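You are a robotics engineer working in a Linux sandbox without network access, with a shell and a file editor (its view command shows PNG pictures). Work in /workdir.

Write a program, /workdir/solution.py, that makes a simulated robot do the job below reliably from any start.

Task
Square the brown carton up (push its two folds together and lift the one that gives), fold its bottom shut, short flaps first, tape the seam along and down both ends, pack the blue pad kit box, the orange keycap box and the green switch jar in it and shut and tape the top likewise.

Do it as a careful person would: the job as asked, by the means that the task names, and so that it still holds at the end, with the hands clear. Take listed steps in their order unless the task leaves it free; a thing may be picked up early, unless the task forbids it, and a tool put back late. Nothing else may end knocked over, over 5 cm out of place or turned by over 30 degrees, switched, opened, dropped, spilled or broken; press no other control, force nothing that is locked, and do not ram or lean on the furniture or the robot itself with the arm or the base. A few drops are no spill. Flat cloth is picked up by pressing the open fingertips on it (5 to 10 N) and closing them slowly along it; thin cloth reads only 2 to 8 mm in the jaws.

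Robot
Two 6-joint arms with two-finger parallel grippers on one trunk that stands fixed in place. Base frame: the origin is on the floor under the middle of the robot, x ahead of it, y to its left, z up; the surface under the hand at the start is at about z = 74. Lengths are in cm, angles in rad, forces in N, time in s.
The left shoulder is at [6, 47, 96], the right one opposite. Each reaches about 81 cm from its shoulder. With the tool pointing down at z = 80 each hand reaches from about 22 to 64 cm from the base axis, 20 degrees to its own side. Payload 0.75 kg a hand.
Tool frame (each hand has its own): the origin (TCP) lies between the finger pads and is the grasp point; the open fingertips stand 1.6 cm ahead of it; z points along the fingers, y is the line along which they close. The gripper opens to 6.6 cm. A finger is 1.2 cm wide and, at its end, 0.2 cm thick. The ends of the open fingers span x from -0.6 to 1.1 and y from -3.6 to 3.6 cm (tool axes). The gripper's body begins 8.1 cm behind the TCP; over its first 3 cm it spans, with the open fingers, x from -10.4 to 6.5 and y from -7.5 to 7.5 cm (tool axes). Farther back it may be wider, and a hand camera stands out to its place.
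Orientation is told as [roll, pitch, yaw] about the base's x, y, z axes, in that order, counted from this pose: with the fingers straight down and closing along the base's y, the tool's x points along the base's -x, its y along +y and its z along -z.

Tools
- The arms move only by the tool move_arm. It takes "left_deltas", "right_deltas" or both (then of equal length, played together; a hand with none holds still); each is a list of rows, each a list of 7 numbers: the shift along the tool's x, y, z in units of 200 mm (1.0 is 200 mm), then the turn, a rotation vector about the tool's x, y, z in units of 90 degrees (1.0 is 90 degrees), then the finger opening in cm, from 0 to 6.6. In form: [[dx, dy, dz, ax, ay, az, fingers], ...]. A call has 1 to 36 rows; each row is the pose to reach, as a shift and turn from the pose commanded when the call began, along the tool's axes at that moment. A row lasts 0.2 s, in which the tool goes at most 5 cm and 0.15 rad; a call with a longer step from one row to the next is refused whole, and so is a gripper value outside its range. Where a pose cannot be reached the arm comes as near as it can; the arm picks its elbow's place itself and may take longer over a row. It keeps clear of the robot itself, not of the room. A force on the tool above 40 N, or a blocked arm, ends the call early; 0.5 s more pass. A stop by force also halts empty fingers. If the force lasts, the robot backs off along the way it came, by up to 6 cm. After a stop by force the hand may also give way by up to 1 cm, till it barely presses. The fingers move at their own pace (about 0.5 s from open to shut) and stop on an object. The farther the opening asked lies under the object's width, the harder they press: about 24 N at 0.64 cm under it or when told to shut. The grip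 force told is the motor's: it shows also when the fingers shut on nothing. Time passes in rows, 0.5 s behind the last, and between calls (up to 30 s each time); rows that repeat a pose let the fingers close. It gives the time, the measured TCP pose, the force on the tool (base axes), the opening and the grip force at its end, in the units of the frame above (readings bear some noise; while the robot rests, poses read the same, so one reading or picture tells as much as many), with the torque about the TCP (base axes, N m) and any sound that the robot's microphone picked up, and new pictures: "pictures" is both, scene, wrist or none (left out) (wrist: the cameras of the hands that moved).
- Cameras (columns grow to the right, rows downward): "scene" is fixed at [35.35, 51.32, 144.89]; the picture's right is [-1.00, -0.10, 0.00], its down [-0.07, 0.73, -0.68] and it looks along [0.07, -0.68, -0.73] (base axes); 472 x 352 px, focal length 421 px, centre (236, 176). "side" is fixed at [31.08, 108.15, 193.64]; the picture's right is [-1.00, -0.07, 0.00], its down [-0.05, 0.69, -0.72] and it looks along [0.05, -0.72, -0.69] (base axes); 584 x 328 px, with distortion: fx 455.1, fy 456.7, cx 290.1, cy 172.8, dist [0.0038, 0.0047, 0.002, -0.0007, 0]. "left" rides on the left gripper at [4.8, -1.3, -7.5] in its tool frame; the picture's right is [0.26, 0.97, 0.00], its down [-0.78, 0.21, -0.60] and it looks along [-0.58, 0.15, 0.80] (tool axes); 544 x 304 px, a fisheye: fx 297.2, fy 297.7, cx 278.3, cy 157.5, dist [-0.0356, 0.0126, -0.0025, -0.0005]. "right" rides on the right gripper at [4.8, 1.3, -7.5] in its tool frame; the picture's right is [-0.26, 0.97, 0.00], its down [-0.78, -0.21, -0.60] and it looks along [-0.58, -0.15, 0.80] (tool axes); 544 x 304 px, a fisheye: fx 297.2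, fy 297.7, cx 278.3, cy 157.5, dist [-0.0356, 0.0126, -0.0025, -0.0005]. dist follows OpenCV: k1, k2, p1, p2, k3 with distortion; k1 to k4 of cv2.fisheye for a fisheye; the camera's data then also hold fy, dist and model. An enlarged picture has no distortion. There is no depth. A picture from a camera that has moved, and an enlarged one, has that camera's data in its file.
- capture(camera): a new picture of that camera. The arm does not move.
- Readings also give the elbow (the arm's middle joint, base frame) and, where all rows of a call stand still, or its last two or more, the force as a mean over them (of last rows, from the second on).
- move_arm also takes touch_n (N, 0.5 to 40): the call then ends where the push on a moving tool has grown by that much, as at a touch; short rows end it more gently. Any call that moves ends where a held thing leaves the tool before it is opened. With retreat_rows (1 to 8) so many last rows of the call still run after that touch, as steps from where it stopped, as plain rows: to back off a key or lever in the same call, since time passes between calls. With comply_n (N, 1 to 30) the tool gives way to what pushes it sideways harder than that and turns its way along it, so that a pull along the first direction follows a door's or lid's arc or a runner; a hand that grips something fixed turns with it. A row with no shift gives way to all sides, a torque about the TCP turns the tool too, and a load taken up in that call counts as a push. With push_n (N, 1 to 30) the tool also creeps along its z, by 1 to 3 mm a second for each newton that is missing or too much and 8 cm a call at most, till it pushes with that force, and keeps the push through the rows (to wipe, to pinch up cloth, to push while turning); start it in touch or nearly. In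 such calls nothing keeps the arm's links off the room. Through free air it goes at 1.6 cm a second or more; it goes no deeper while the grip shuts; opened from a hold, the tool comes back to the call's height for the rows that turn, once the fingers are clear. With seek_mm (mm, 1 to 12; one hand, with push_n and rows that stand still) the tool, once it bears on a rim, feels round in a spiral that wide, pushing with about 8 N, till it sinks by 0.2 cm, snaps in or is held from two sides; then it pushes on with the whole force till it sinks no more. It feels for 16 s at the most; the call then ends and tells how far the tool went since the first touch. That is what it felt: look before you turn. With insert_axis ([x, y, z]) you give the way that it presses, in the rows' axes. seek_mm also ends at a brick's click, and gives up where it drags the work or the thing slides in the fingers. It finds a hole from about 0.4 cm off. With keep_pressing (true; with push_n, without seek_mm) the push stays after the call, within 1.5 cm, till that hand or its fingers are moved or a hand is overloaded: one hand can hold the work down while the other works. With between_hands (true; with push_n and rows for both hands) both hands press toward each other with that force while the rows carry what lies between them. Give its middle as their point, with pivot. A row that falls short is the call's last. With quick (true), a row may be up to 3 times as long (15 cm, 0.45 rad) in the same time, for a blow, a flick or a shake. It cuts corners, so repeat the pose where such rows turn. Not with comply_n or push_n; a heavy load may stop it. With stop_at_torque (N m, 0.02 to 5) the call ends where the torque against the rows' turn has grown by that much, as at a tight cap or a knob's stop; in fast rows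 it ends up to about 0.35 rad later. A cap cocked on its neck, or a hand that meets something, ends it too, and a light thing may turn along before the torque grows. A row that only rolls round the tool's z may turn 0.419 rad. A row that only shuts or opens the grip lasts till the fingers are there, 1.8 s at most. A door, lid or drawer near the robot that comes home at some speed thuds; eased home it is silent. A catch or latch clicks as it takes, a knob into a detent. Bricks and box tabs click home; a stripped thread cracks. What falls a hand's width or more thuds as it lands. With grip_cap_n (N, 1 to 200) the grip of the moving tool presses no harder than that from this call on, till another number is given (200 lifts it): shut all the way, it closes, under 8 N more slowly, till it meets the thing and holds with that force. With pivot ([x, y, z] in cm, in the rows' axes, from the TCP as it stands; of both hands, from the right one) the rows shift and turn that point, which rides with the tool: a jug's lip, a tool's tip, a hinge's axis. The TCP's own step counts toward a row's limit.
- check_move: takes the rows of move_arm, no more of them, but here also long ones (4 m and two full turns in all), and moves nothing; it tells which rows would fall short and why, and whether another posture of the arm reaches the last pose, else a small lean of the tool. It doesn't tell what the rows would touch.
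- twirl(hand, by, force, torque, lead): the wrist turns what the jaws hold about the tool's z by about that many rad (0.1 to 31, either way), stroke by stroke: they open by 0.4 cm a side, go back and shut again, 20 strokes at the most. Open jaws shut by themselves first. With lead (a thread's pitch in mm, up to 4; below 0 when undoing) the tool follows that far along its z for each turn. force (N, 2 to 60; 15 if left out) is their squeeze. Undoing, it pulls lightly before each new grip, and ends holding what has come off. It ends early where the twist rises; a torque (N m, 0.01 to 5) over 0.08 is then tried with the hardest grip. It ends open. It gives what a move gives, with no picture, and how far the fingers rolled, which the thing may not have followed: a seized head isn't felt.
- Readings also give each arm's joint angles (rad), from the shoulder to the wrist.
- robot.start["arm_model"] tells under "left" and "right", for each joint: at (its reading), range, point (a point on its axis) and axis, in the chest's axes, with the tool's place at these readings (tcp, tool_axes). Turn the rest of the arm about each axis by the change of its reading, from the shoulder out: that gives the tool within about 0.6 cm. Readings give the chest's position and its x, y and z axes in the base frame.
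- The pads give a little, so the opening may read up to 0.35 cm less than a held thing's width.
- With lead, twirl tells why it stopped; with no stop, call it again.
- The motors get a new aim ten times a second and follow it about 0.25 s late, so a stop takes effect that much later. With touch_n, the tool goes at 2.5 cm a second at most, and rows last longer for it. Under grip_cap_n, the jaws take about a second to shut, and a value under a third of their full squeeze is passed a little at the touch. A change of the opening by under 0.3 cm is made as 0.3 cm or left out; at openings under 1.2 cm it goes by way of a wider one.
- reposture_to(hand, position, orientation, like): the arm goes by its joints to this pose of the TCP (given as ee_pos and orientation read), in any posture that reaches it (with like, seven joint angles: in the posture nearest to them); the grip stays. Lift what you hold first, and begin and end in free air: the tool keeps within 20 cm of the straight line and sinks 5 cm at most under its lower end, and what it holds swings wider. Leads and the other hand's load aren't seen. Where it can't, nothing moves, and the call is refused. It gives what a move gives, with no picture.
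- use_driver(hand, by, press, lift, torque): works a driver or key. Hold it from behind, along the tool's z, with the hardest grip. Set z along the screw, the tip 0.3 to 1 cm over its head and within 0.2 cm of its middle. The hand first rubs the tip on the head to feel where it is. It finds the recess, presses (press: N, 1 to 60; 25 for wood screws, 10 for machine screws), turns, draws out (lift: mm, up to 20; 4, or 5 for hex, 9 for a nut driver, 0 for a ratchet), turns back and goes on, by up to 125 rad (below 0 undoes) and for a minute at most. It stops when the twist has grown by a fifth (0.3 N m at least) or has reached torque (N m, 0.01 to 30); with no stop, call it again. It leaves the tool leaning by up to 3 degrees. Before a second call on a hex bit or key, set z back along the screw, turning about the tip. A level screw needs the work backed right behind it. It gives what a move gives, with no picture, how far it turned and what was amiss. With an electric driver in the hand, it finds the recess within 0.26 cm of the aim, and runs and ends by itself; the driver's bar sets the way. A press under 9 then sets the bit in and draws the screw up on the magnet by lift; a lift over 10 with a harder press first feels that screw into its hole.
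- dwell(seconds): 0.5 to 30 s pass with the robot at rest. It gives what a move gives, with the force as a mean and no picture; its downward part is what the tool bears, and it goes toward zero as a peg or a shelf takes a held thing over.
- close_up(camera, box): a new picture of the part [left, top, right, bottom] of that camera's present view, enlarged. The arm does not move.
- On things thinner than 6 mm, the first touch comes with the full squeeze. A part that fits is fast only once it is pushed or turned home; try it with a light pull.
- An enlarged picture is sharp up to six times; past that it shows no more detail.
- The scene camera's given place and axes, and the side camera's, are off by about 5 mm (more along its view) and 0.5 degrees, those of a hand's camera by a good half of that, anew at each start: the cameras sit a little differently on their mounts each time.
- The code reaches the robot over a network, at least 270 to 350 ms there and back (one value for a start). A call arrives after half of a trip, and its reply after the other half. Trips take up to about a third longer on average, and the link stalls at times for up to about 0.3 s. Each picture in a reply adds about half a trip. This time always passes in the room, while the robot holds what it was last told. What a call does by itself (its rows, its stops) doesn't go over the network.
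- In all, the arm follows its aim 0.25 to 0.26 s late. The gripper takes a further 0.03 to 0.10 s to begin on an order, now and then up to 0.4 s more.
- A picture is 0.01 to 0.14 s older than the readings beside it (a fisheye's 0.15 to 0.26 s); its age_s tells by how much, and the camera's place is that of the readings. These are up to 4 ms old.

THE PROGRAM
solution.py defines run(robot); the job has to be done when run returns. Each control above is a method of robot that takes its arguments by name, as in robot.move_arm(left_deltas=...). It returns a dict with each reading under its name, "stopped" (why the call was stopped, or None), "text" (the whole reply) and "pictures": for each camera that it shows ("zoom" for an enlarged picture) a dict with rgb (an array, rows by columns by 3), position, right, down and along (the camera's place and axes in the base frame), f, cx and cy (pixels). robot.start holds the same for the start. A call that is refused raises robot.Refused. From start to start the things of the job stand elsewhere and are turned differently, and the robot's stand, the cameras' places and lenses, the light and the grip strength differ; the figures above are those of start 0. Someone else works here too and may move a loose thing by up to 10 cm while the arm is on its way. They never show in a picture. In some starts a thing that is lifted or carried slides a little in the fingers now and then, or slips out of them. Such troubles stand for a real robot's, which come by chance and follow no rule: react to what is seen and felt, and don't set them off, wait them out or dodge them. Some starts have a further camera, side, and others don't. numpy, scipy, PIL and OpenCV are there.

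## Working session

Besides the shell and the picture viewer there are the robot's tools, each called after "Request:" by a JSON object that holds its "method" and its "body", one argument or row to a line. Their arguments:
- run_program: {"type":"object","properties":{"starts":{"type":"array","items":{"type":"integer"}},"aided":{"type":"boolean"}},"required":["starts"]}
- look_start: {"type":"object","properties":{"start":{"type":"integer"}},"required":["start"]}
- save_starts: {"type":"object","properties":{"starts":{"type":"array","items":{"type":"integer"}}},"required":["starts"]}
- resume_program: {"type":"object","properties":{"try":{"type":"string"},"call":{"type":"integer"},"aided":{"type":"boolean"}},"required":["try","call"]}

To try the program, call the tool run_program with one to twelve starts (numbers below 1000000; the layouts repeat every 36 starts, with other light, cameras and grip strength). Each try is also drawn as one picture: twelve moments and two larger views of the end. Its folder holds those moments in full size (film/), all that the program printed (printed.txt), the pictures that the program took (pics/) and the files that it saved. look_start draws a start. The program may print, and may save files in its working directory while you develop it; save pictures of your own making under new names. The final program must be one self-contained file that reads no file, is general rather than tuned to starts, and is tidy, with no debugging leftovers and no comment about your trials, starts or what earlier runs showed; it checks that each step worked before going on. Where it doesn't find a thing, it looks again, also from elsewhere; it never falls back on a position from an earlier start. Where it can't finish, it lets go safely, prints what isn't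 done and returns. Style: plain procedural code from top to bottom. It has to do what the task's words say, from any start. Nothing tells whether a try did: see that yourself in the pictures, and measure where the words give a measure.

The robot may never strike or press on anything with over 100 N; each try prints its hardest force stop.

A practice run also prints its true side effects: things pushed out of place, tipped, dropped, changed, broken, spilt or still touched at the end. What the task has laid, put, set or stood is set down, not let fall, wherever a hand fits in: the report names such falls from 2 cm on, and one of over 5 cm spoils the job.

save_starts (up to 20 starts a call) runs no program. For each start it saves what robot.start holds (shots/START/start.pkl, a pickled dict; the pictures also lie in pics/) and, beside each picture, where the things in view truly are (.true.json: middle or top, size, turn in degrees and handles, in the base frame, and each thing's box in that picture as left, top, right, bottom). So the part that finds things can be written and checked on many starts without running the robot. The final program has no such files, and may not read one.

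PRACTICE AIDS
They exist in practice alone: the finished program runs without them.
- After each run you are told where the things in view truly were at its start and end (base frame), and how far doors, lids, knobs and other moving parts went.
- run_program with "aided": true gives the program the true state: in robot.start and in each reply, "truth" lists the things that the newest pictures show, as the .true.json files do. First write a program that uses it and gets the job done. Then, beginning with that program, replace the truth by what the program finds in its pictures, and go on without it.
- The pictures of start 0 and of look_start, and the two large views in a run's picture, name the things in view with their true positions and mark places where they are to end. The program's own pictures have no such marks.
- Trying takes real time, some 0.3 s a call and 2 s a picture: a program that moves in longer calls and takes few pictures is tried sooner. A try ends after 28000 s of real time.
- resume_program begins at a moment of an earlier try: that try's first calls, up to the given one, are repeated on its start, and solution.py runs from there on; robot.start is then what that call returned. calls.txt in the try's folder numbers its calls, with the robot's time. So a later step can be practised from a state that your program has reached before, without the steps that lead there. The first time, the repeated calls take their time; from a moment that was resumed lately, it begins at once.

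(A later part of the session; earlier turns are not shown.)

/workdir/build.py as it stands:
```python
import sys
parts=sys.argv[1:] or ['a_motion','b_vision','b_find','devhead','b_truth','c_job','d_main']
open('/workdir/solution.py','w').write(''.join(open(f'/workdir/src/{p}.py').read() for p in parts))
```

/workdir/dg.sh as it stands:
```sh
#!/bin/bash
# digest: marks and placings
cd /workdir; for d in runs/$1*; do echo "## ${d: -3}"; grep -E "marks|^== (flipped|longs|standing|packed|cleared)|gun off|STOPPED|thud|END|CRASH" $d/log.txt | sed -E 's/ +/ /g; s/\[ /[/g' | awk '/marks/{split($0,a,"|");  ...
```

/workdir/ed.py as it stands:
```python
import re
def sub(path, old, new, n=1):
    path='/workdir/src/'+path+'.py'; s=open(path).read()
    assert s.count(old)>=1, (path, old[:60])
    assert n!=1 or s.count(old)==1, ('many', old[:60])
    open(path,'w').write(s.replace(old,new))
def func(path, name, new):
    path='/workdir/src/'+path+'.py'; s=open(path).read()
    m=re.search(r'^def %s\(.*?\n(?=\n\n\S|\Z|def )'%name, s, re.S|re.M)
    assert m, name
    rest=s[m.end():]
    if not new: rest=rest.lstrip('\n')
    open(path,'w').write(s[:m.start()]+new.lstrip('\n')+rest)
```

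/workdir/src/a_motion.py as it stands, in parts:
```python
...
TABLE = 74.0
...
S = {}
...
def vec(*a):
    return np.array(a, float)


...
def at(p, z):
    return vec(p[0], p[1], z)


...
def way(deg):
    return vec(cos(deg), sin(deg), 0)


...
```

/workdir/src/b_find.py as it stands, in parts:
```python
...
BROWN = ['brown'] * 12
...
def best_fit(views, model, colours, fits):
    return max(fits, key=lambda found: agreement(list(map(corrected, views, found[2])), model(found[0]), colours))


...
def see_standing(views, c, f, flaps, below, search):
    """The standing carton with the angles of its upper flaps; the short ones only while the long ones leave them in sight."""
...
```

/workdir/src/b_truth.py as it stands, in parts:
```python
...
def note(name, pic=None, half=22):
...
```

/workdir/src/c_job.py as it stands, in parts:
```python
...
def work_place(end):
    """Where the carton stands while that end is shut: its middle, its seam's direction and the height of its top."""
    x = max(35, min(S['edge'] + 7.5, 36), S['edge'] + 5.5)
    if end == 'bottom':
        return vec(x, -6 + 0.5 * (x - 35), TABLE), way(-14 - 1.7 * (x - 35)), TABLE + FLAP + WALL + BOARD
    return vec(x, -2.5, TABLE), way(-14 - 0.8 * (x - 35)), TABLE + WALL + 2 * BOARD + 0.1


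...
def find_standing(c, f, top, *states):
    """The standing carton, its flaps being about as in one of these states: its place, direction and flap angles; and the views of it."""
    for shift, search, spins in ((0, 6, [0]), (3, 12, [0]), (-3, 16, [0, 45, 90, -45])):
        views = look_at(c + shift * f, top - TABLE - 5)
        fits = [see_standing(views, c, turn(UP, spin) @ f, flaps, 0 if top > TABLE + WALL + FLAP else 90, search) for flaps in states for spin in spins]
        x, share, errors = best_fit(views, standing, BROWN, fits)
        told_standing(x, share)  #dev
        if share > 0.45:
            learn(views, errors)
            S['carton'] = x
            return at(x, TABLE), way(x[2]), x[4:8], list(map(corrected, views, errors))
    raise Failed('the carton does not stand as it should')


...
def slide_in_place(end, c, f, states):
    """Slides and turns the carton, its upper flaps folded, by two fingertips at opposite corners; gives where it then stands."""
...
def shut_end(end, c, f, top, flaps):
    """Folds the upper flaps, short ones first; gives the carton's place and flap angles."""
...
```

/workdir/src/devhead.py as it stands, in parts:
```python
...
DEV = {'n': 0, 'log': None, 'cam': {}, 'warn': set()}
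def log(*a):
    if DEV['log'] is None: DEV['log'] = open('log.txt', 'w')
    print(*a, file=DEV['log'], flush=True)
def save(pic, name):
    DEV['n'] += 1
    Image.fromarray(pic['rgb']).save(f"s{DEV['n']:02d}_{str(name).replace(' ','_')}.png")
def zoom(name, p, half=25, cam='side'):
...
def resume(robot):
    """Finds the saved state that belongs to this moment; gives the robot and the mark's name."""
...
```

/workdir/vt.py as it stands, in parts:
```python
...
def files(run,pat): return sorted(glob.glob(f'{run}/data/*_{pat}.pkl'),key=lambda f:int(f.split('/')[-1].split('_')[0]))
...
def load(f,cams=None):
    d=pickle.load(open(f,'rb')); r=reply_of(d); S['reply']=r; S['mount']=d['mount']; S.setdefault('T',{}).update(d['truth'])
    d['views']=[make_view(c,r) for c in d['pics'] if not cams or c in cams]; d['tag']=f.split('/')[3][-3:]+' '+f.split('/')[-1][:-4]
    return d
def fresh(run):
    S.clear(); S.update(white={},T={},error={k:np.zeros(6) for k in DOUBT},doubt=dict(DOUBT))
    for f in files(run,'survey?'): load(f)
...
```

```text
truly, parts that move: brown carton back wall turns from 90 (shut) to 0 (open) degrees: 178 at the start, 45 to 178 on the way, 92.6 at the end; brown carton back bottom flap turns from 90 (shut) to 0 (open) degrees: 0 at the start, -4.3 to 86 on the way, 48.9 at the end; brown carton front bottom flap turns from 90 (shut) to 0 (open) degrees: 0 at the start, -8 to 13.3 on the way, -1.4 at the end; brown carton left wall turns from 90 (shut) to 0 (open) degrees: 2 at the start, 2 to 135 on the way, 87.4 at the end; brown carton left bottom flap turns from 90 (shut) to 0 (open) degrees: 0 at the start, 0 to 137.7 on the way, 84.7 at the end; brown carton right bottom flap turns from 90 (shut) to 0 (open) degrees: -0 at the start, -0.1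 to 150.9 on the way, 90.4 at the end; brown carton back top flap turns from 90 (shut) to 0 (open) degrees: 0 at the start, -3.1 to 7.8 on the way, 1.3 at the end; brown carton front top flap turns from 90 (shut) to 0 (open) degrees: 0 at the start, -2.1 to 4.1 on the way, 1 at the end
solution.py:49: RuntimeWarning: invalid value encountered in divide
  return v / np.linalg.norm(v)
Not done: the carton does not stand as it should, and the steps after that are not done

start 217: the program ran to its end; ended at 2336 s after 1311 calls; force stops 0; side effects: none; picture: runs/099_start217/film.png
truly, at the start (base frame, cm): brown carton middle [46.6, -10.5, 74.2], turned -107.0 degrees; blue pad kit box middle [38.6, 10.1, 75.9], turned 55.0 degrees; brown carton inside top [42.4, -9.2, 81.8], turned -107.0 degrees; orange keycap box middle [48.8, 17.7, 75.3], turned -93.0 degrees; green switch jar middle [59.0, 9.5, 76.2], turned -95.0 degrees; brown carton back bottom flap middle [33.7, -22.1, 75.1], turned to 0.0 degrees (shut 90.0, open 0.0); brown carton back wall middle [42.2, -24.8, 75.1], turned to 178.0 degrees (shut 90.0, open 0.0); brown carton right bottom flap middle [33.0, -25.6, 74.4], turned to -0.0 degrees (shut 90.0, open 0.0); brown carton front bottom flap middle [38.2, -7.8, 74.2], turned to 0.0 degrees (shut 90.0, open 0.0); brown carton right wall middle [41.1, -28.2, 74.4], turned to 2.0 degrees (shut 90.0, open 0.0); brown carton left bottom flap middle [39.6, -4.6, 74.8], turned to 0.0 degrees (shut 90.0, open 0.0); brown carton left wall middle [47.7, -7.1, 74.8], turned to 2.0 degrees (shut 90.0, open 0.0); brown carton back top flap middle [50.6, -27.4, 75.1], turned to 0.0 degrees (shut 90.0, open 0.0); brown carton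 right top flap middle [49.2, -30.7, 74.4], turned to -0.0 degrees (shut 90.0, open 0.0); brown carton front top flap middle [55.1, -13.1, 74.2], turned to 0.0 degrees (shut 90.0, open 0.0); brown carton left top flap middle [55.8, -9.7, 74.8], turned to 0.0 degrees (shut 90.0, open 0.0)
truly, at the end (base frame, cm): brown carton middle [38.5, 4.9, 79.2], turned -13.0 degrees; brown carton front top flap middle [37.6, 1.2, 84.3], turned to 90.3 degrees (shut 90.0, open 0.0); brown carton back top flap middle [35.5, -6.2, 84.3], turned to 90.3 degrees (shut 90.0, open 0.0); brown carton left top flap middle [29.4, -0.9, 83.9], turned to 90.0 degrees (shut 90.0, open 0.0); brown carton back wall middle [34.6, -9.9, 79.2], turned to 88.8 degrees (shut 90.0, open 0.0); green cable middle [38.8, 43.5, 74.3]; brown carton left wall middle [25.7, 0.1, 79.2], turned to 91.2 degrees (shut 90.0, open 0.0); green plug middle [48.4, 38.5, 74.5], turned -90.0 degrees; brown carton right top flap middle [43.7, -4.1, 83.9], turned to 90.0 degrees (shut 90.0, open 0.0); brown carton left bottom flap middle [29.4, -0.9, 74.5], turned to 89.7 degrees (shut 90.0, open 0.0); brown carton back bottom flap middle [35.5, -6.2, 74.2], turned to 90.0 degrees (shut 90.0, open 0.0)
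truly, parts that move: brown carton back bottom flap turns from 90 (shut) to 0 (open) degrees: 0 at the start, -4.5 to 90.4 on the way, 90 at the end; brown carton back wall turns from 90 (shut) to 0 (open) degrees: 178 at the start, 45.3 to 178 on the way, 88.8 at the end; brown carton right bottom flap turns from 90 (shut) to 0 (open) degrees: -0 at the start, -0 to 152.2 on the way, 89.7 at the end; brown carton front bottom flap turns from 90 (shut) to 0 (open) degrees: 0 at the start, -4.7 to 90.4 on the way, 90 at the end; brown carton right wall turns from 90 (shut) to 0 (open) degrees: 2 at the start, 2 to 134.7 on the way, 91.2 at the end; brown carton left bottom flap turns from 90 (shut) to 0 (open) degrees: 0 at the start, 0 to 146.7 on the way, 89.7 at the end; brown carton left wall turns from 90 (shut) to 0 (open) degrees: 2 at the start, 2 to 134.7 on the way, 91.2 at the end; brown carton back top flap turns from 90 (shut) to 0 (open) degrees: 0 at the start, -69.2 to 90.3 on the way, 90.3 at the end
solution.py:49: RuntimeWarning: invalid value encountered in divide
  return v / np.linalg.norm(v)
The carton is packed, shut and taped.

start 218: the program ran to its end; ended at 1999 s after 1083 calls; force stops 0; side effects: none; picture: runs/099_start218/film.png
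truly, at the start (base frame, cm): brown carton middle [37.3, -19.0, 74.2], turned -90.0 degrees; blue pad kit box middle [27.0, 1.2, 75.9], turned -17.0 degrees; brown carton inside top [32.8, -19.0, 81.8], turned -90.0 degrees; orange keycap box middle [38.9, 9.5, 75.3], turned -95.0 degrees; green switch jar middle [50.3, 4.0, 76.2], turned -90.0 degrees; brown carton back top flap middle [46.2, -34.0, 75.1], turned to 0.0 degrees (shut 90.0, open 0.0); brown carton back wall middle [37.3, -34.0, 75.1], turned to 178.0 degrees (shut 90.0, open 0.0); brown carton left wall middle [37.3, -15.5, 74.8], turned to 2.0 degrees (shut 90.0, open 0.0); red tape gun middle [39.3, -57.0, 76.9], turned -10.0 degrees; brown carton left bottom flap middle [28.8, -15.5, 74.8], turned to 0.0 degrees (shut 90.0, open 0.0); brown carton back bottom flap middle [28.4, -34.0, 75.1], turned to 0.0 degrees (shut 90.0, open 0.0); brown carton left top flap middle [45.8, -15.5, 74.8], turned to 0.0 degrees (shut 90.0, open 0.0); brown carton front bottom flap middle [28.4, -19.0, 74.2], turned to 0.0 degrees (shut 90.0, open 0.0); brown carton front top flap middle [46.2, -19.0, 74.2], turned to 0.0 degrees (shut 90.0, open 0.0); leaflet middle [68.3, -25.0, 87.3], turned -90.0 degrees; green plug middle [38.4, 33.5, 74.5], turned -90.0 degrees
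truly, at the end (base frame, cm): brown carton middle [39.1, 5.5, 79.2], turned -19.0 degrees; blue pad kit box middle [42.7, -3.6, 76.6], turned -111.0 degrees; orange keycap box middle [30.9, 0.2, 76.0], turned 70.0 degrees; green switch jar middle [36.8, 0.2, 76.6], turned 16.0 degrees; green cable middle [28.8, 38.5, 74.3]; brown carton left top flap middle [29.7, 0.7, 83.9], turned to 90.0 degrees (shut 90.0, open 0.0); green plug middle [38.4, 33.5, 74.5], turned -90.0 degrees; brown carton front top flap middle [37.9, 1.9, 84.3], turned to 90.3 degrees (shut 90.0, open 0.0); brown carton back top flap middle [35.4, -5.5, 84.3], turned to 90.3 degrees (shut 90.0, open 0.0); brown carton left wall middle [26.1, 1.9, 79.2], turned to 89.3 degrees (shut 90.0, open 0.0); brown carton back wall middle [34.2, -9.1, 79.2], turned to 90.7 degrees (shut 90.0, open 0.0); green plug middle [38.4, 43.5, 74.5], turned -90.0 degrees; second keyboard half middle [49.8, 38.7, 76.1], turned -90.0 degrees; blue plug middle [38.1, 48.2, 74.4], turned -90.0 degrees; brown carton right top flap middle [43.6, -4.3, 83.9], turned to 90.0 degrees (shut 90.0, open 0.0); brown carton left bottom flap middle [29.7, 0.7, 74.5], turned to 89.7 degrees (shut 90.0, open 0.0)
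truly, parts that move: brown carton back top flap turns from 90 (shut) to 0 (open) degrees: 0 at the start, -63.9 to 90.3 on the way, 90.3 at the end; brown carton back wall turns from 90 (shut) to 0 (open) degrees: 178 at the start, 45 to 178 on the way, 90.7 at the end; brown carton left wall turns from 90 (shut) to 0 (open) degrees: 2 at the start, 2 to 135 on the way, 89.3 at the end; brown carton left bottom flap turns from 90 (shut) to 0 (open) degrees: 0 at the start, 0 to 148.8 on the way, 89.7 at the end; brown carton back bottom flap turns from 90 (shut) to 0 (open) degrees: 0 at the start, -4.1 to 90.4 on the way, 90 at the end; brown carton left top flap turns from 90 (shut) to 0 (open) degrees: 0 at the start, -2 to 148.1 on the way, 90 at the end; brown carton front bottom flap turns from 90 (shut) to 0 (open) degrees: 0 at the start, -6.3 to 90.3 on the way, 90 at the end; brown carton front top flap turns from 90 (shut) to 0 (open) degrees: 0 at the start, -65 to 90.3 on the way, 90.3 at the end
solution.py:49: RuntimeWarning: invalid value encountered in divide
  return v / np.linalg.norm(v)
The carton is packed, shut and taped.

start 219: the program ran to its end; ended at 2191 s after 1233 calls; force stops 0; side effects: none; picture: runs/099_start219/film.png
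truly, at the start (base frame, cm): brown carton middle [36.3, -21.1, 74.2], turned -78.0 degrees; blue pad kit box middle [26.2, 10.4, 75.9], turned -55.0 degrees; brown carton inside top [32.0, -22.1, 81.8], turned -78.0 degrees; orange keycap box middle [39.9, 3.9, 75.3], turned 55.0 degrees; green switch jar middle [50.4, 4.8, 76.2], turned -115.0 degrees; brown carton back wall middle [39.5, -35.8, 75.1], turned to 178.0 degrees (shut 90.0, open 0.0); brown carton back top flap middle [48.2, -33.9, 75.1], turned to 0.0 degrees (shut 90.0, open 0.0); brown carton back bottom flap middle [30.8, -37.7, 75.1], turned to 0.0 degrees (shut 90.0, open 0.0); brown carton front top flap middle [45.0, -19.3, 74.2], turned to 0.0 degrees (shut 90.0, open 0.0); brown carton left wall middle [35.6, -17.7, 74.8], turned to 2.0 degrees (shut 90.0, open 0.0); brown carton left top flap middle [43.9, -15.9, 74.8], turned to 0.0 degrees (shut 90.0, open 0.0); brown carton front bottom flap middle [27.6, -23.0, 74.2], turned to 0.0 degrees (shut 90.0, open 0.0); brown carton left bottom flap middle [27.3, -19.5, 74.8], turned to 0.0 degrees (shut 90.0, open 0.0); red tape gun middle [39.8, -55.5, 76.9], turned -18.0 degrees; leaflet middle [67.5, -21.1, 87.3], turned -96.0 degrees; green plug middle [38.4, 33.5, 74.5], turned -90.0 degrees
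truly, at the end (base frame, cm): brown carton middle [37.5, 4.9, 79.2], turned -13.0 degrees; blue pad kit box middle [41.9, -3.8, 76.6], turned 73.0 degrees; orange keycap box middle [29.9, -1.7, 76.0], turned -105.0 degrees; green switch jar middle [35.9, -0.5, 76.6], turned -145.0 degrees; green cable middle [28.8, 38.5, 74.3]; green plug middle [38.4, 33.5, 74.5], turned -90.0 degrees; brown carton back top flap middle [34.6, -6.3, 84.3], turned to 90.3 degrees (shut 90.0, open 0.0); brown carton front top flap middle [36.6, 1.2, 84.3], turned to 90.3 degrees (shut 90.0, open 0.0); brown carton left top flap middle [28.4, -0.9, 83.9], turned to 90.0 degrees (shut 90.0, open 0.0); brown carton back wall middle [33.7, -10.0, 79.2], turned to 89.4 degrees (shut 90.0, open 0.0); green plug middle [38.4, 43.5, 74.5], turned -90.0 degrees; brown carton left wall middle [24.7, 0.0, 79.2], turned to 90.6 degrees (shut 90.0, open 0.0); brown carton right top flap middle [42.8, -4.2, 83.9], turned to 90.0 degrees (shut 90.0, open 0.0); second keyboard half middle [49.8, 38.7, 76.1], turned -90.0 degrees; blue plug middle [38.1, 48.2, 74.4], turned -90.0 degrees; red tape gun middle [40.0, -57.1, 76.9], turned -18.0 degrees
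truly, parts that move: brown carton back wall turns from 90 (shut) to 0 (open) degrees: 178 at the start, 45 to 178 on the way, 89.4 at the end; brown carton back top flap turns from 90 (shut) to 0 (open) degrees: 0 at the start, -70.3 to 90.3 on the way, 90.3 at the end; brown carton back bottom flap turns from 90 (shut) to 0 (open) degrees: 0 at the start, -5 to 90.3 on the way, 90 at the end; brown carton front top flap turns from 90 (shut) to 0 (open) degrees: 0 at the start, -63.5 to 90.3 on the way, 90.3 at the end; brown carton left wall turns from 90 (shut) to 0 (open) degrees: 2 at the start, 2 to 135 on the way, 90.6 at the end; brown carton left top flap turns from 90 (shut) to 0 (open) degrees: 0 at the start, -1.9 to 141.6 on the way, 90 at the end; brown carton front bottom flap turns from 90 (shut) to 0 (open) degrees: 0 at the start, -3.1 to 90.3 on the way, 90 at the end; brown carton left bottom flap turns from 90 (shut) to 0 (open) degrees: 0 at the start, 0 to 141.9 on the way, 89.7 at the end
solution.py:49: RuntimeWarning: invalid value encountered in divide
  return v / np.linalg.norm(v)
The carton is packed, shut and taped.
```

```bash
cd /workdir; cat runs/089_start19[2-4]/printed.txt; cat runs/090*/printed.txt | sort | uniq -c; ./dg.sh 099 | cut -c1-420; sed -n '/== standing/,$p' runs/099_start216/log.txt | cut -c1-200 | head -90
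```

```text
The carton is packed, shut and taped.
The carton is packed, shut and taped.
The carton is packed, shut and taped.
      1 Not done: the tape gun is not picked up, and the steps after that are not done
      1 Not done: the top's far end is not wholly taped; the top's near end is not wholly taped
      8 The carton is packed, shut and taped.
## 208
cleared t=67; standing t=281; longs t=364; g[-0.7 1.6] 13; M 25 25 26 25 | 11@24 | 1 2 2 0
g[-1.4 1.2] 13; M 25 24 25 25 | 57@17 | 90 84 84 81
flipped t=1004; packed t=1092; packed t=1152; packed t=1209; longs t=1307; g[-0.9 1.5] 14; M 25 27 28 27 | 18@24 | 0 0 0 17
g[-0.8 1.5] 14; M 3 22 25 25 | 55@17 | 53 49 52 41
g[-1.5 1.2] 13; M 23 27 27 25 | 54@17 | 56 56 53 32
END []; 
## 209
cleared t=112; standing t=338; longs t=487; g[-0.3 0.5] 2; M 27 28 28 25 | 7@24 | 0 0 0 0
g[-0.2 0.6] 3; M 27 26 26 26 | 68@15 | 84 75 73 68
flipped t=1076; packed t=1174; packed t=1233; packed t=1286; longs t=1420; g[-0.5 0.5] 3; M 25 25 27 28 | 16@24 | 0 0 0 14
g[-0.2 0.5] 4; M 25 27 26 25 | 57@17 | 23 23 25 31
END []; 
## 210
cleared t=182; standing t=407; longs t=492; g[-0.3 -0.8] -3; M 23 24 25 25 | 2@24 | 0 0 0 0
g[-0.7 -0.8] -4; M 22 23 24 23 | 34@18 | 80 76 73 72
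flipped t=1083; packed t=1182; packed t=1249; packed t=1309; longs t=1416; g[-0.5 -0.6] -3; M 26 25 25 27 | 5@24 | 0 0 0 3
g[-0.3 -0.7] -2; M 22 25 25 25 | 37@18 | 25 20 15 18
END []; 
## 211
cleared t=159; standing t=421; longs t=507; g[0.9 -0.5] -5; M 25 27 27 26 | 4@24 | 0 0 0 0
g[-0.4 -0.7] -4; M 26 27 27 26 | 44@19 | 77 74 68 65
flipped t=1057; packed t=1148; packed t=1210; packed t=1270; longs t=1375; g[0.3 -0.2] -5; M 28 27 28 27 | 18@24 | 4 0 1 16
g[-0.4 0.2] -5; M 26 27 29 28 | 50@18 | 25 29 30 34
END []; 
## 212
cleared t=117; standing t=581; longs t=756; g[0.1 -0.7] -2; M 27 28 30 26 | 6@24 | 0 0 0 0
g[-0.4 -0.7] -2; M 27 26 25 24 | 62@17 | 55 53 43 39
flipped t=1322; packed t=1414; packed t=1474; packed t=1534; longs t=1709; g[-0.1 -0.8] -3; M 27 26 28 28 | 13@24 | 0 0 0 12
g[-0.1 -0.9] -2; M 26 28 28 26 | 60@17 | 19 20 23 27
END []; 
## 213
cleared t=146; standing t=433; longs t=610; g[0.2 0.2] 2; M 20 25 25 24 | 52@18 | 0 0 0 0
g[0.4 0.1] 0; M 24 24 24 23 | 54@18 | 62 52 47 46
flipped t=1173; packed t=1263; packed t=1324; packed t=1380; longs t=1547; g[0.4 0.3] 3; M 29 28 30 30 | 9@24 | 0 0 0 9
g[0.2 0.4] 2; M 24 28 28 27 | 47@19 | 20 25 24 30
END []; 
## 214
cleared t=144; standing t=368; longs t=484; g[0.8 -1.1] -4; M 20 22 22 21 | 12@24 | 0 3 0 0
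g[0.7 -0.9] -4; M 22 21 22 23 | 40@18 | 72 69 65 61
flipped t=1097; packed t=1193; packed t=1250; packed t=1306; longs t=1441; g[0.6 -0.9] -4; M 22 23 24 23 | 16@24 | 0 0 0 0
g[0.4 -0.8] -4; M 21 23 24 22 | 53@16 | 21 22 12 17
END []; 
## 215
cleared t=149; standing t=576; longs t=692; g[-0.3 -0.4] -2; M 23 25 25 24 | 6@24 | 0 0 0 0
THUD669 STOP669(left) g[6.1 13.7] 157;  gun off home [-2.3 -0.4] 1; M 21 23 23 23 | 49@17 | 95 98 99 94
flipped t=1468; packed t=1555; packed t=1611; packed t=1670; longs t=1839; g[-0 0.1] -1; M 26 27 27 29 | 15@24 | 0 1 1 6
g[-1.1 -0.3] -4; M 24 24 26 26 | 42@18 | 55 41 29 25
END []; 
## 216
cleared t=153; standing t=369; STOP317(left) END ['the carton does not stand as it should, and the steps after that are not done']; 
## 217
cleared t=158; STOP192(left) standing t=383; longs t=535; g[0.5 -0 ] 0; M 25 26 25 26 | 10@24 | 0 0 0 0
STOP554(left) g[-3.8 -4.5] 23;  gun off home [-1 0.4] 1; M 25 25 25 25 | 47@17 | 84 92 83 81
flipped t=1208; packed t=1366; STOP776(left) STOP801(left) packed t=1500; packed t=1560; longs t=1732; g[0.1 0.2] 3; M 25 26 25 26 | 8@24 | 0 0 0 9
g[0.1 0.5] 1; M 24 25 28 25 | 48@16 | 47 42 35 27
END []; 
## 218
cleared t=177; standing t=407; longs t=491; g[0.6 -0.2] 1; M 24 26 25 25 | 3@24 | 3 0 0 0
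g[0.1 -0.1] 1; M 24 25 27 24 | 54@18 | 61 57 59 53
flipped t=1119; packed t=1213; packed t=1273; packed t=1333; longs t=1432; g[1.2 0.1] -1; M 29 29 29 28 | 14@24 | 4 1 0 17
g[0.5 -0.1] 1; M 26 27 27 25 | 49@19 | 27 33 31 34
END []; 
## 219
cleared t=152; standing t=440; longs t=582; g[-0.3 -0 ] 0; M 24 26 25 24 | 2@24 | 0 0 0 0
g[-1.1 0.4] 1; M 23 24 23 25 | 56@17 | 73 60 61 49
STOP642(?) flipped t=1193; packed t=1280; packed t=1340; packed t=1397; longs t=1564; g[-0.7 0.6] 2; M 28 28 28 29 | 42@19 | 0 3 0 12
g[-1.2 0.8] 2; M 27 27 27 25 | 44@19 | 23 23 23 31
END []; 
== standing call 216 t=369
  #17 standing [33.9 -4.5 -8.8 88.3 -0.1 -0.4  0.3 -2.3] share 0.86
placed? [-1.1  1.5] 5
  #18 standing [33.7 -4.4 -9.8 88.1 87.3 76.4 -0.1 -1.7] share 0.88
== shorts call 253 t=420
  #19 standing [33.5 -4.3 -9.4 87.6 90.1 78.4  0.2 -2.4] share 0.87
== shorts call 275 t=454
  #20 standing [33.4 -4.4 -9.5 87.4 89.9 78.2  0.2 -2.4] share 0.86
== shorts call 294 t=485
  TEXT 317 stopped in row 2 (left hand): the held thing left the tool; the commanded pose is now the measured one
  STOPPED 317 stopped in row 2 (left hand): the held thing left the tool; the commanded pose is now the measured one
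  flap blocked
   [62] [0. 0. 0.] [3.64]
  #21 standing [ 34.6  -8.4 -20.3  86.2  88.7  78.8  20.6  70.9] share 0.33
  #22 standing [ 33.6  -7.9 -21.9  92.7  89.2  78.4  11.4  29.6] share 0.26
  #23 standing [ 33.4  -9.1 -17.   83.4  89.2  76.8  10.3  33.7] share 0.35
END ['the carton does not stand as it should, and the steps after that are not done']
```

```bash
cd /workdir; ls runs/099_start216/*.png runs/099_start216/pics | tail -32 | tr '\n' ' '; grep -n "unit(" src/b_truth.py | head -5; python3 - <<'EOF'
from PIL import Image
import glob
fs=sorted(glob.glob('/workdir/runs/099_start216/s*.png'))[-1:]+sorted(glob.glob('/workdir/runs/099_start216/pics/*'+'.png'))[-13:-6]
print(fs)
W=Image.new('RGB',(4*480,2*330))
for i,f in enumerate(fs):
    im=Image.open(f); im.thumbnail((480,330)); W.paste(im,((i%4)*480,(i//4)*330))
W.save('/tmp/sheet.png')
EOF
```

```text
314_right.json 314_right.png 315_scene.json 315_scene.png 333_left.json 333_left.png 334_right.json 334_right.png 335_scene.json 335_scene.png 360_side.json 360_side.png 361_zoom.json 361_zoom.png 367_left.json 367_left.png 368_right.json 368_right.png 369_scene.json 369_scene.png 373_left.json 373_left.png 374_right.json 374_right.png 375_scene.json 375_scene.png 379_left.json 379_left.png 380_right.json 380_right.png 381_scene.json 381_scene.png 26:    u = unit(np.sum(us, 0)); w = unit(ws[0]); n = np.cross(u, w); th = shear(T)
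['/workdir/runs/099_start216/s01_blocked.png', '/workdir/runs/099_start216/pics/334_right.png', '/workdir/runs/099_start216/pics/335_scene.png', '/workdir/runs/099_start216/pics/360_side.png', '/workdir/runs/099_start216/pics/361_zoom.png', '/workdir/runs/099_start216/pics/367_left.png', '/workdir/runs/099_start216/pics/368_right.png', '/workdir/runs/099_start216/pics/369_scene.png']
```

View /tmp/sheet.png

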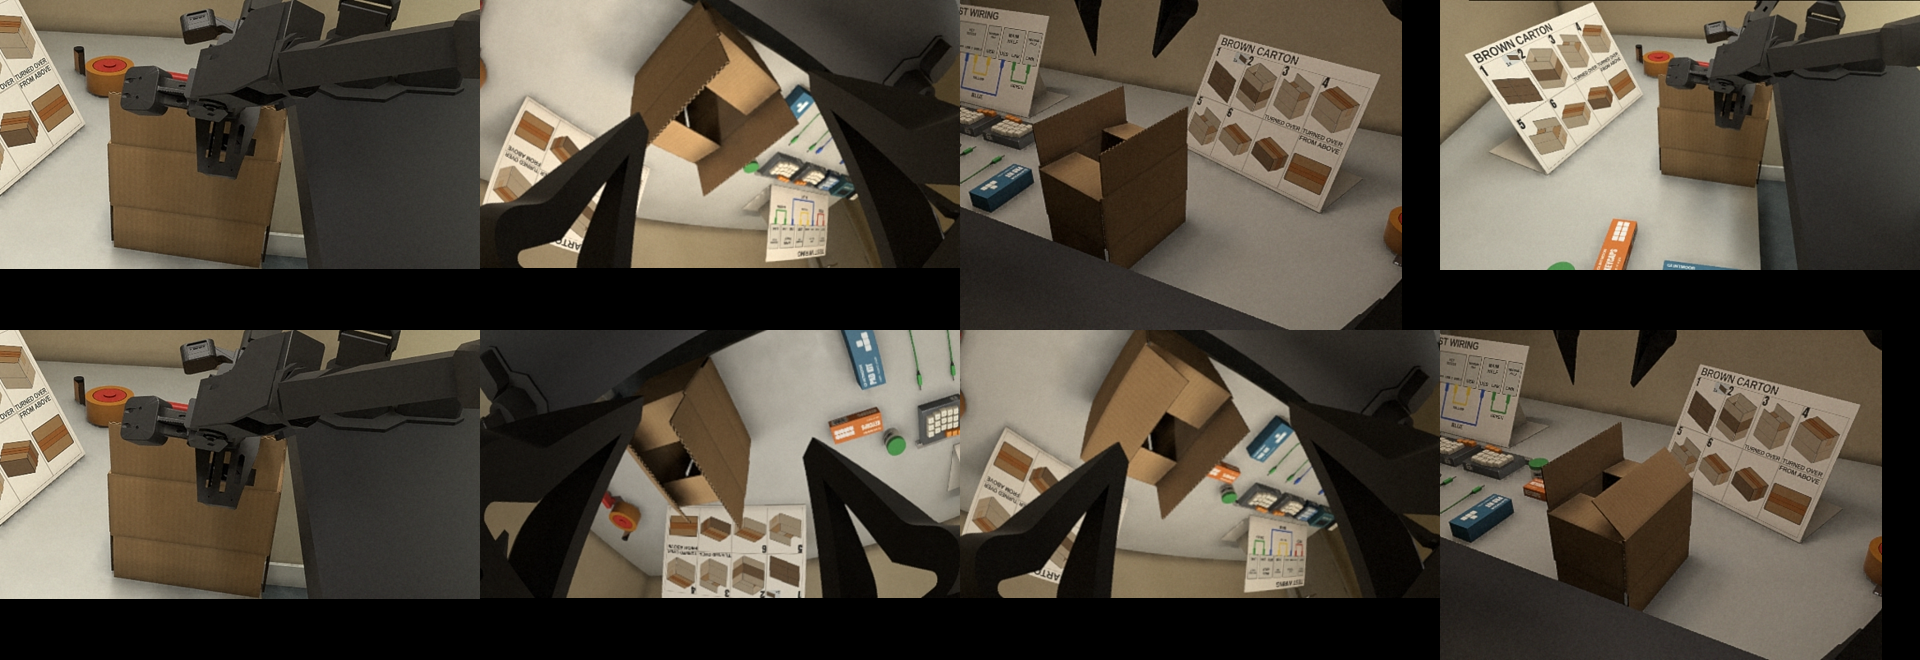

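```bash
cd /workdir; sed -n 1,120p src/b_find.py; cat vt.py | head -40; ls runs/099_start216/data | tail -5
```

```text
# ---------------------------------------------------------------- finding things

BROWN = ['brown'] * 12


def calibrated(view):
    return corrected(view, view['error'])


def edginess(view, parts, colours):
    """How much of the parts' contours lies on edges of the picture."""
    off, sure = match_edges(view, contours(view, parts), colours, 4)
    return 10 * grain(view, parts) * np.sum(sure * np.exp(-(off / 2.5) ** 2) - 0.12)


def agreement(views, parts, colours):
    """How well the parts explain the pictures: by the area of their colour that they cover and by their edges."""
    return sum(np.sum(((2 * v[colours[0]] - 1) * v['clear'])[cover(v, parts) > 0]) * grain(v, parts) ** 2 + edginess(v, parts, colours) for v in views)


def best_fit(views, model, colours, fits):
    return max(fits, key=lambda found: agreement(list(map(corrected, views, found[2])), model(found[0]), colours))


def best_place(views, parts, colour, reach):
    """How well the parts cover patches of this colour in all views, at their best shift over the table by up to reach cm; and that shift."""
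    z, n, scores = np.vstack(parts)[:, 2].mean(), int(2 * reach), 0
    for view in views:
        shadows = [2 * on_plane(view, project(view, part), z)[:, :2].clip(-99, 149) for part in parts]
        low = np.floor(np.vstack(shadows).min(0)) - 4
        size = (np.vstack(shadows).max(0) - low + 5).astype(int)
        inside = np.zeros(size[::-1], np.float32)
        for shadow in shadows:
            cv2.fillConvexPoly(inside, cv2.convexHull(np.round(shadow - low).astype(np.int32)), 1)
        cells = np.stack(np.meshgrid(*((low[k] + np.arange(-n, size[k] + n)) / 2 for k in (0, 1)), z), -1)[:, :, 0]
        shows = sample((2 * view[colour] - 1) * view['clear'], project(view, cells))
        scores += cv2.matchTemplate(shows, 1.7 * inside - 0.7 * cv2.dilate(inside, np.ones((7, 7))), cv2.TM_CCORR)
    return scores.max(), (vec(*np.unravel_index(scores.argmax(), scores.shape)[::-1]) - n) / 2


def locate(views, model, colours, guesses, spread, search, tries=1):
    """Fits the model from the most promising guesses; gives the best fit."""
    placed = [(*best_place(list(map(calibrated, views)), model(x), colours[0], search), x) for x in guesses]
    starts = [np.r_[x[:2] + shift, x[2:]] for _, shift, x in sorted(placed, key=lambda p: -p[0])[:tries]]
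    return best_fit(views, model, colours, [fit(views, model, colours, x, spread, min(search, 5)) for x in starts])


def learn(views, errors):
    """Keeps what a good fit has shown of the errors of the hands' cameras."""
    for view, error in zip(views, errors):
        name = view['name']
        if name in HANDS:
            known = S['doubt'][name][0] < 2
            S['error'][name] = (S['error'][name] + (0.3 if known else 1) * (error - S['error'][name])) * vec(1, 1, 1, 0, 0, 0)
            S['doubt'][name] = vec(1.3, 1.3, 1.3, 0.4, 0.4, 0.4)


def see_tube(views, c, yaws, search):
    fits = [locate(views, lying, BROWN, [np.r_[c[:2], yaw, angle] for yaw in yaws], vec(8, 8, 12, 25), search) for angle in (2, 15, 30, 45, 65, 90, 110)]
    return best_fit(views, lying, BROWN, fits)


def flap_angle(views, x, k):
    """The angle at which flap k best explains the pictures: by its free edge, by its outline, and by being bright where it faces up."""
    angles = np.arange(-60, 140 if k < 6 else 96, 3.0)
    others = [part for i, part in enumerate(standing(x)) if i != k and not (k > 5 and i in (4, 5) and x[i] > 60)]
    flaps = np.array([standing(np.r_[x[:k], angle, x[k + 1:]])[k] for angle in angles])[:, :, None, None]
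    hinge, side, length, thick = flaps[:, 0], *(flaps[:, i] - flaps[:, 0] for i in (4, 2, 1))
    grid = hinge + thick / 2 + np.linspace(0.06, 0.94, 12)[:, None, None] * side + vec(0.15, 0.35, 0.55, 0.75, 0.9, 1)[:, None] * length
    score = np.zeros(len(angles))
    for view in views:
        pixels, rays = project(view, grid), grid - view['place']
        seen = (sample(view['clear'], pixels) > 0.9) & ~hidden(view, grid, others)
        facing = np.sum(thick * rays, -1) / np.linalg.norm(rays, axis=-1) / BOARD
        brown, lit = sample(view['brown'], pixels), ramp(sample(view['light'], pixels), -0.75, -0.45)
        shade = abs(lit - ramp(-np.sign(facing) * thick[..., 2] / BOARD, 0.1, 0.45))
        face = np.where(sample(cover(view, others), pixels), 0.4 * (brown - 1), 2 * brown - 1) - 0.6 * shade * brown
        across = (pixels[:, -1, -1] - pixels[:, 0, -1])[:, None, None, ::-1] * (1, -1)
        line = np.log(sample(view['rgb'], pixels[:, :, -1:] + across / np.linalg.norm(across, axis=-1, keepdims=True) * np.arange(-3, 4)[:, None]) + 8)
        step = np.linalg.norm(line[:, :, 2:] - line[:, :, :-2], axis=-1) * vec(0.6, 0.9, 1, 0.9, 0.6)
        score += np.sum((face * seen * abs(facing))[..., :-1], (1, 2)) * 0.4 + np.sum((ramp(step.max(-1), 0.04, 0.3) - 0.35) * seen[..., -1], 1)
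    return angles[score.argmax()]


def see_standing(views, c, f, flaps, below, search):
    """The standing carton with the angles of its upper flaps; the short ones only while the long ones leave them in sight."""
    guesses = [np.r_[c[:2], heading(f) + yaw, 90 + shear, flaps, below] for yaw in range(-21, 22, 7) for shear in (0, -9)]
    loose = min(flaps) < 90
    x, share, errors = locate(views, standing, BROWN, guesses, np.r_[5, 5, 10, 5, [4 * loose] * 4, 0], search)
    for _ in range(3 * loose):
        before = x.copy()
        for k in (6, 7, 4, 5):
            if k > 5 or max(x[6:8]) < 25:
                x[k] = flap_angle(list(map(corrected, views, errors)), x, k)
        changed = abs(x - before).max() > 8
        x, share, errors = fit(views, standing, BROWN, x, vec(5, 5, 10, 5, 2, 2, 2, 2, 0), 0, errors, 2 * (changed or share < 0.6))
        if not changed:
            break
    return x, share, errors


def shows_inside(views, c, f, name):
    """Whether a thing's colour shows in the open carton, more vividly than shaded card does."""
    l = np.cross(UP, f)
    floor, mouth = (block(at(c, TABLE + z) - LENGTH / 2 * f - WIDTH / 2 * l, LENGTH * f, WIDTH * l, height * UP) for z, height in ((1, 6), (WALL, 0.5)))
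    areas = [np.sum((v[name.split()[0]] > 0.6) * (abs(cv2.blur(v['a'], (3, 3)) - 0.08) > 0.34) * cover(v, [floor]) * cover(v, [mouth]) * v['clear'])
             * grain(v, [floor]) ** 2 for v in views]
    log('     inside', name[:4], np.array(areas))  #dev
    return max(areas) > 3


def onto_carton(view, carton):
    """A close view of the shut carton, corrected by the carton's edges."""
    view = view | dict(doubt=vec(6, 6, 6, 1.2, 1.2, 1.2))
    starts = [view['error'] / 2 + vec(x, y, 0, 0, 0, 0) for x in (-5, 0, 5) for y in range(-12, 13, 4)]
    fits = [fit([view], lambda x: carton, BROWN, np.zeros(1), np.zeros(1), 0, start) for start in starts]
    return corrected(view, best_fit([view], lambda x: carton, BROWN, fits)[2][0])

# offline vision test helpers
import sys,glob,pickle,time,os
from dm import montage
src=''.join(open(f'/workdir/src/{p}.py').read() for p in ('a_motion','b_vision','b_find','c_job') if os.path.exists(f'/workdir/src/{p}.py'))
exec(compile(src,'lib','exec'))
np.set_printoptions(precision=1,suppress=True,linewidth=200)
DOUBT={'scene':np.full(6,.3),'left':vec(2.5,2.5,2.5,.4,.4,.4),'right':vec(2.5,2.5,2.5,.4,.4,.4)}; DEV={}
_t=open('/workdir/src/b_truth.py').read()
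import re
for fn in ('box_truth','shear','flap_truth'): exec(re.search(r'def %s\(.*?\n\n\n'%fn,_t,re.S).group(0))
def runs(pat='06[45]_*'): return sorted(glob.glob('/workdir/runs/'+pat))
def files(run,pat): return sorted(glob.glob(f'{run}/data/*_{pat}.pkl'),key=lambda f:int(f.split('/')[-1].split('_')[0]))
def reply_of(d):
    r={'pictures':d['pics']}
    for h in HANDS:
        p,R=d['pose'][h]; r[h+'_ee_pos']=p; r[h+'_orientation']=Rot.from_matrix(R@DOWN_AXES).as_euler('xyz'); r[h+'_opening']=d['opening'][h]
    return r
def load(f,cams=None):
    d=pickle.load(open(f,'rb')); r=reply_of(d); S['reply']=r; S['mount']=d['mount']; S.setdefault('T',{}).update(d['truth'])
    d['views']=[make_view(c,r) for c in d['pics'] if not cams or c in cams]; d['tag']=f.split('/')[3][-3:]+' '+f.split('/')[-1][:-4]
    return d
def fresh(run):
    S.clear(); S.update(white={},T={},error={k:np.zeros(6) for k in DOUBT},doubt=dict(DOUBT))
    for f in files(run,'survey?'): load(f)
def draw(view,parts,colours=None,bg=None,crop=True):
    im=(view['rgb'] if bg is None else np.dstack([view[bg]*255]*3)).astype(np.uint8).copy(); im[view['clear']<.5]=(im[view['clear']<.5]*.5+np.array([0,0,70])).astype(np.uint8)
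    im=cv2.resize(im,None,fx=2,fy=2); P=contours(view,parts); off,sure=match_edges(view,P,colours or ['brown']*len(parts),3)
    for p,o,s,k in zip(P['pixels'],P['outer'],sure,off): cv2.circle(im,tuple(np.round(p*2+.5).astype(int)),2,((0,255,0) if o else (0,200,255)) if s>.2 and abs(k)<1.6 else ((255,0,0) if o else (255,0,255)),-1)
    if crop and len(P['pixels']):
        m=((P['pixels'].min(0)+P['pixels'].max(0))).astype(int); h=max(int(np.ptp(P['pixels'],axis=0).max())+30,60)
        im=cv2.resize(cv2.getRectSubPix(im,(2*h,2*h),tuple(m.astype(float))),(400,400),interpolation=cv2.INTER_AREA)
    return im
def true_carton(d):
    T=d['truth']; c,u,n,w=box_truth(T); th=shear(T)
    if abs(w[2])<.5: return lying,np.r_[(c-7.5*cos(th)*u)[:2],heading(u),th]
    f=way(-14+wrap(heading(u)+14,180)); sh=th if np.cross(u,n)[2]>0 else 180-th
    return standing,np.r_[c[:2],heading(f),sh,flap_truth(T,f),0 if w[2]<0 else 90]
def true_gun(d,f):
    g=d['truth'].get('red tape gun'); l=np.cross(UP,f); F=np.column_stack([f,l,UP]); e=F.T@(vec(*g['handles'][0])-vec(*g['centre']))
    le=np.degrees(np.arctan2(-e[0],e[2]))-10.6; side=np.degrees(np.arcsin(e[1]/9.35))
19_find_standing.pkl
20_find_standing.pkl
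21_find_standing.pkl
22_find_standing.pkl
23_find_standing.pkl
```

```bash
cd /workdir; export OMP_NUM_THREADS=1 OPENBLAS_NUM_THREADS=1; cat > t74.py <<'EOF'
from vt import *
run='/workdir/runs/099_start216'; fresh(run)
st=pickle.load(open(run+'/state/294.pkl','rb')); S['error'],S['doubt'],S['white']=st['error'],st['doubt'],st['white']
c,f=vec(33.4,-4.4,74),way(-9.5)
for n,search in ((21,6),(22,12),(23,16)):
    d=load(files(run,'find_standing')[n-24]); views=d['views']; t=time.time()
    fits=[see_standing(views,c,f,vec(89,78,a,b),0,search) for a,b in ((50,50),(0,50),(50,0),(0,0))]
    for x,s,e in fits: print(n,x,round(s,2))
    print('best',best_fit(views,standing,BROWN,fits)[:2],time.time()-t)
EOF
python3 t74.py
```

```text
21 [ 34.6  -8.4 -20.3  86.3  88.4  77.9  20.5  71.    0. ] 0.33
21 [ 32.4 -10.8  -3.3  84.   86.9  80.   -0.6  46.7   0. ] 0.76
21 [ 34.6  -8.2 -25.6  84.8  -2.1  50.6   8.3  23.9   0. ] 0.33
21 [ 32.3 -11.   -4.5  82.5  87.4  78.6   0.4  42.1   0. ] 0.69
best (array([ 32.4, -10.8,  -3.3,  84. ,  86.9,  80. ,  -0.6,  46.7,   0. ]), np.float64(0.7560240941083611)) 8.598251104354858
22 [ 34.1  -7.8 -22.8  92.   -0.1  87.5  11.3  24.3   0. ] 0.25
22 [ 32.7 -10.8  -2.8  85.5  88.5  81.   -1.2  48.1   0. ] 0.83
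22 [ 33.2  -8.4 -18.8  91.8  87.7  79.6  11.   29.6   0. ] 0.3
22 [ 33.  -10.8  -2.7  86.8  90.6  82.7  -0.9  48.5   0. ] 0.85
best (array([ 33. , -10.8,  -2.7,  86.8,  90.6,  82.7,  -0.9,  48.5,   0. ]), np.float64(0.8545994039922866)) 8.753105640411377
23 [ 33.7  -9.  -18.9  84.   89.   78.3  14.4  36.9   0. ] 0.36
23 [ 32.6 -10.8  -3.   84.6  87.7  80.7  -0.6  47.1   0. ] 0.76
23 [ 34.9  -7.9 -27.8  85.9  -1.8  50.9  11.2  21.3   0. ] 0.34
23 [ 32.6 -10.7  -2.9  84.6  87.8  79.8  -0.4  47.    0. ] 0.77
best (array([ 32.6, -10.7,  -2.9,  84.6,  87.8,  79.8,  -0.4,  47. ,   0. ]), np.float64(0.7701492514323903)) 7.013321876525879
```

```bash
cd /workdir; cat > /tmp/e2.py <<'EOF'
from ed import *
sub('c_job', """            return at(x, TABLE), way(x[2]), x[4:8], list(map(corrected, views, errors))
    raise""", """            return at(x, TABLE), way(x[2]), x[4:8], list(map(corrected, views, errors))
        states += tuple(np.r_[states[0][:2], longs] for longs in ((0, 50), (50, 0), (0, 0)) if shift == 0)
    raise""")
EOF
PYTHONPATH=. python3 /tmp/e2.py; grep -n "def flap_note" -A12 src/b_truth.py; cat > src/t_x.py <<'EOF'


def run(robot):
    robot, name = resume(robot)
    DEV['zoom'] = 1; DEV['flaps'] = 1
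    try:
        x = S['carton']; end = 'bottom' if x[8] < 45 else 'top'
        global fold_shorts
        fold_shorts = lambda *a: None
        fs = find_standing; n = [3]
        def fake(c, f, top, *states):
            if n[0]: n[0] -= 1; return c, f, x[4:8], None
            return fs(c, f, top, *states)
        globals()['find_standing'] = fake
        fl = flap_leave
        def leave():
            note('before leave'); fl(); zoom('left', at(x, 90), 25, 'scene'); note('left')
        globals()['flap_leave'] = leave
        c, f, top, flaps = shut_end(end, at(x, TABLE), way(x[2]), work_place(end)[2], x[4:8])
        slide_in_place(end, c, f, [flaps])
        log('END', S['flaws'])
    except Exception as trouble:
        import traceback; log('FAILED', trouble if isinstance(trouble, Failed) else traceback.format_exc()[-900:])
EOF
python3 build.py a_motion b_vision b_find devhead b_truth c_job t_x
```

```text
47:def flap_note(step, place):
48-    """Where the outer fingertips are on the real carton: inward of the hinge, along the hinge, above it."""
49-    if not S.get('aided'): return log('  ', [round(v[0]) for v in step.values()], *[pose(h)[0] - S['aim'][h][0] for h in step], [opening(h) for h in step])
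50-    c0, f0, top, long = place
51-    T = things(); c, u, n, w = box_truth(T); f = way(heading(f0) + wrap(heading(u) - heading(f0), 180)); l = np.cross(UP, f)
52-    end = 'bottom' if w[2] < 0 else 'top'
53-    s = f"   {[round(v[0]) for v in step.values()]} dc=({(c - c0) @ f0:.1f},{(c - c0) @ np.cross(UP, f0):.1f}) daz={heading(f) - heading(f0):.0f} sh={shear(T):.0f}" + (f' tip={np.degrees(np.arccos(abs(w[2]))):.0f}' if abs(w[2]) < .999 else '')
54-    for h in step:
55-        inward = -SIDE[h] * l if long else SIDE[h] * f
56-        k = min((k for k in T if k.endswith(end + ' flap') and (k.split()[2] in ('front', 'back')) == long), key=lambda k: (vec(*T[k]['centre']) - c) @ inward, default=None)
57-        p, r = pose(h); e = p - S['aim'][h][0]
58-        q = p + r @ vec(0.4, -np.sign(r[:, 1] @ inward) * opening(h) / 2, 1.6) - (at(c, top - BOARD * (1 if long else 2)) - (WIDTH if long else LENGTH) / 2 * inward)
59-        x, z = q @ inward, q[2]
```

Request:
{"method": "resume_program", "body": {
  "try": "099_start216",
  "call": 294,
  "aided": true
}}

```text
start 216: the program ran to its end; ended at 677 s after 177 calls; force stops 0; side effects: none; picture: runs/100_start216/film.png
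truly, at the start (base frame, cm): brown carton middle [39.6, -15.0, 74.2], turned -97.0 degrees; blue pad kit box middle [33.4, 8.4, 75.9], turned 163.0 degrees; brown carton inside top [35.2, -14.4, 81.8], turned -97.0 degrees; orange keycap box middle [45.7, 14.4, 75.3], turned -87.0 degrees; green switch jar middle [53.6, 9.1, 76.2], turned -69.0 degrees; brown carton back wall middle [37.7, -29.8, 75.1], turned to 178.0 degrees (shut 90.0, open 0.0); brown carton back bottom flap middle [28.9, -28.7, 75.1], turned to 0.0 degrees (shut 90.0, open 0.0); brown carton front bottom flap middle [30.8, -13.9, 74.2], turned to 0.0 degrees (shut 90.0, open 0.0); brown carton left wall middle [40.0, -11.5, 74.8], turned to 2.0 degrees (shut 90.0, open 0.0); brown carton left bottom flap middle [31.6, -10.4, 74.8], turned to 0.0 degrees (shut 90.0, open 0.0); brown carton right bottom flap middle [28.9, -32.3, 74.4], turned to -0.0 degrees (shut 90.0, open 0.0); brown carton back top flap middle [46.5, -31.0, 75.1], turned to 0.0 degrees (shut 90.0, open 0.0); brown carton front top flap middle [48.4, -16.1, 74.2], turned to 0.0 degrees (shut 90.0, open 0.0); brown carton left top flap middle [48.5, -12.5, 74.8], turned to 0.0 degrees (shut 90.0, open 0.0); green plug middle [43.4, 38.5, 74.5], turned -90.0 degrees; green cable middle [33.8, 43.5, 74.3]
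truly, at the end (base frame, cm): brown carton middle [37.5, 1.3, 86.6], turned 166.0 degrees; blue pad kit box middle [33.5, 26.4, 75.9], turned 180.0 degrees; brown carton inside top [35.7, -6.2, 91.1], turned 166.0 degrees; orange keycap box middle [49.3, 20.8, 75.3], turned -90.0 degrees; green switch jar middle [56.1, 29.2, 76.3], turned -39.0 degrees; brown carton back bottom flap middle [33.9, -10.5, 94.0], turned to 53.3 degrees (shut 90.0, open 0.0); brown carton right bottom flap middle [28.2, -4.4, 91.3], turned to 90.1 degrees (shut 90.0, open 0.0); brown carton front bottom flap middle [36.8, -1.7, 94.0], turned to 53.0 degrees (shut 90.0, open 0.0); brown carton right wall middle [24.5, -3.4, 86.6], turned to 87.4 degrees (shut 90.0, open 0.0); brown carton back wall middle [33.2, -13.5, 86.6], turned to 92.6 degrees (shut 90.0, open 0.0); brown carton left bottom flap middle [42.5, -7.7, 91.4], turned to 88.8 degrees (shut 90.0, open 0.0); brown carton right top flap middle [24.5, -3.4, 78.1], turned to -0.2 degrees (shut 90.0, open 0.0); brown carton back top flap middle [33.1, -13.5, 77.8], turned to -0.9 degrees (shut 90.0, open 0.0); brown carton front top flap middle [37.4, 0.8, 77.8], turned to 6.6 degrees (shut 90.0, open 0.0)
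truly, parts that move: brown carton back wall turns from 90 (shut) to 0 (open) degrees: 178 at the start, 45 to 178 on the way, 92.6 at the end; brown carton back bottom flap turns from 90 (shut) to 0 (open) degrees: 0 at the start, -4.3 to 90.3 on the way, 53.3 at the end; brown carton front bottom flap turns from 90 (shut) to 0 (open) degrees: 0 at the start, -13.7 to 90.3 on the way, 53 at the end; brown carton left wall turns from 90 (shut) to 0 (open) degrees: 2 at the start, 2 to 135 on the way, 87.4 at the end; brown carton left bottom flap turns from 90 (shut) to 0 (open) degrees: 0 at the start, 0 to 137.7 on the way, 88.8 at the end; brown carton right bottom flap turns from 90 (shut) to 0 (open) degrees: -0 at the start, -0.1 to 150.9 on the way, 90.1 at the end; brown carton back top flap turns from 90 (shut) to 0 (open) degrees: 0 at the start, -3.1 to 9.2 on the way, -0.9 at the end; brown carton front top flap turns from 90 (shut) to 0 (open) degrees: 0 at the start, -10.8 to 18.7 on the way, 6.6 at the end
```

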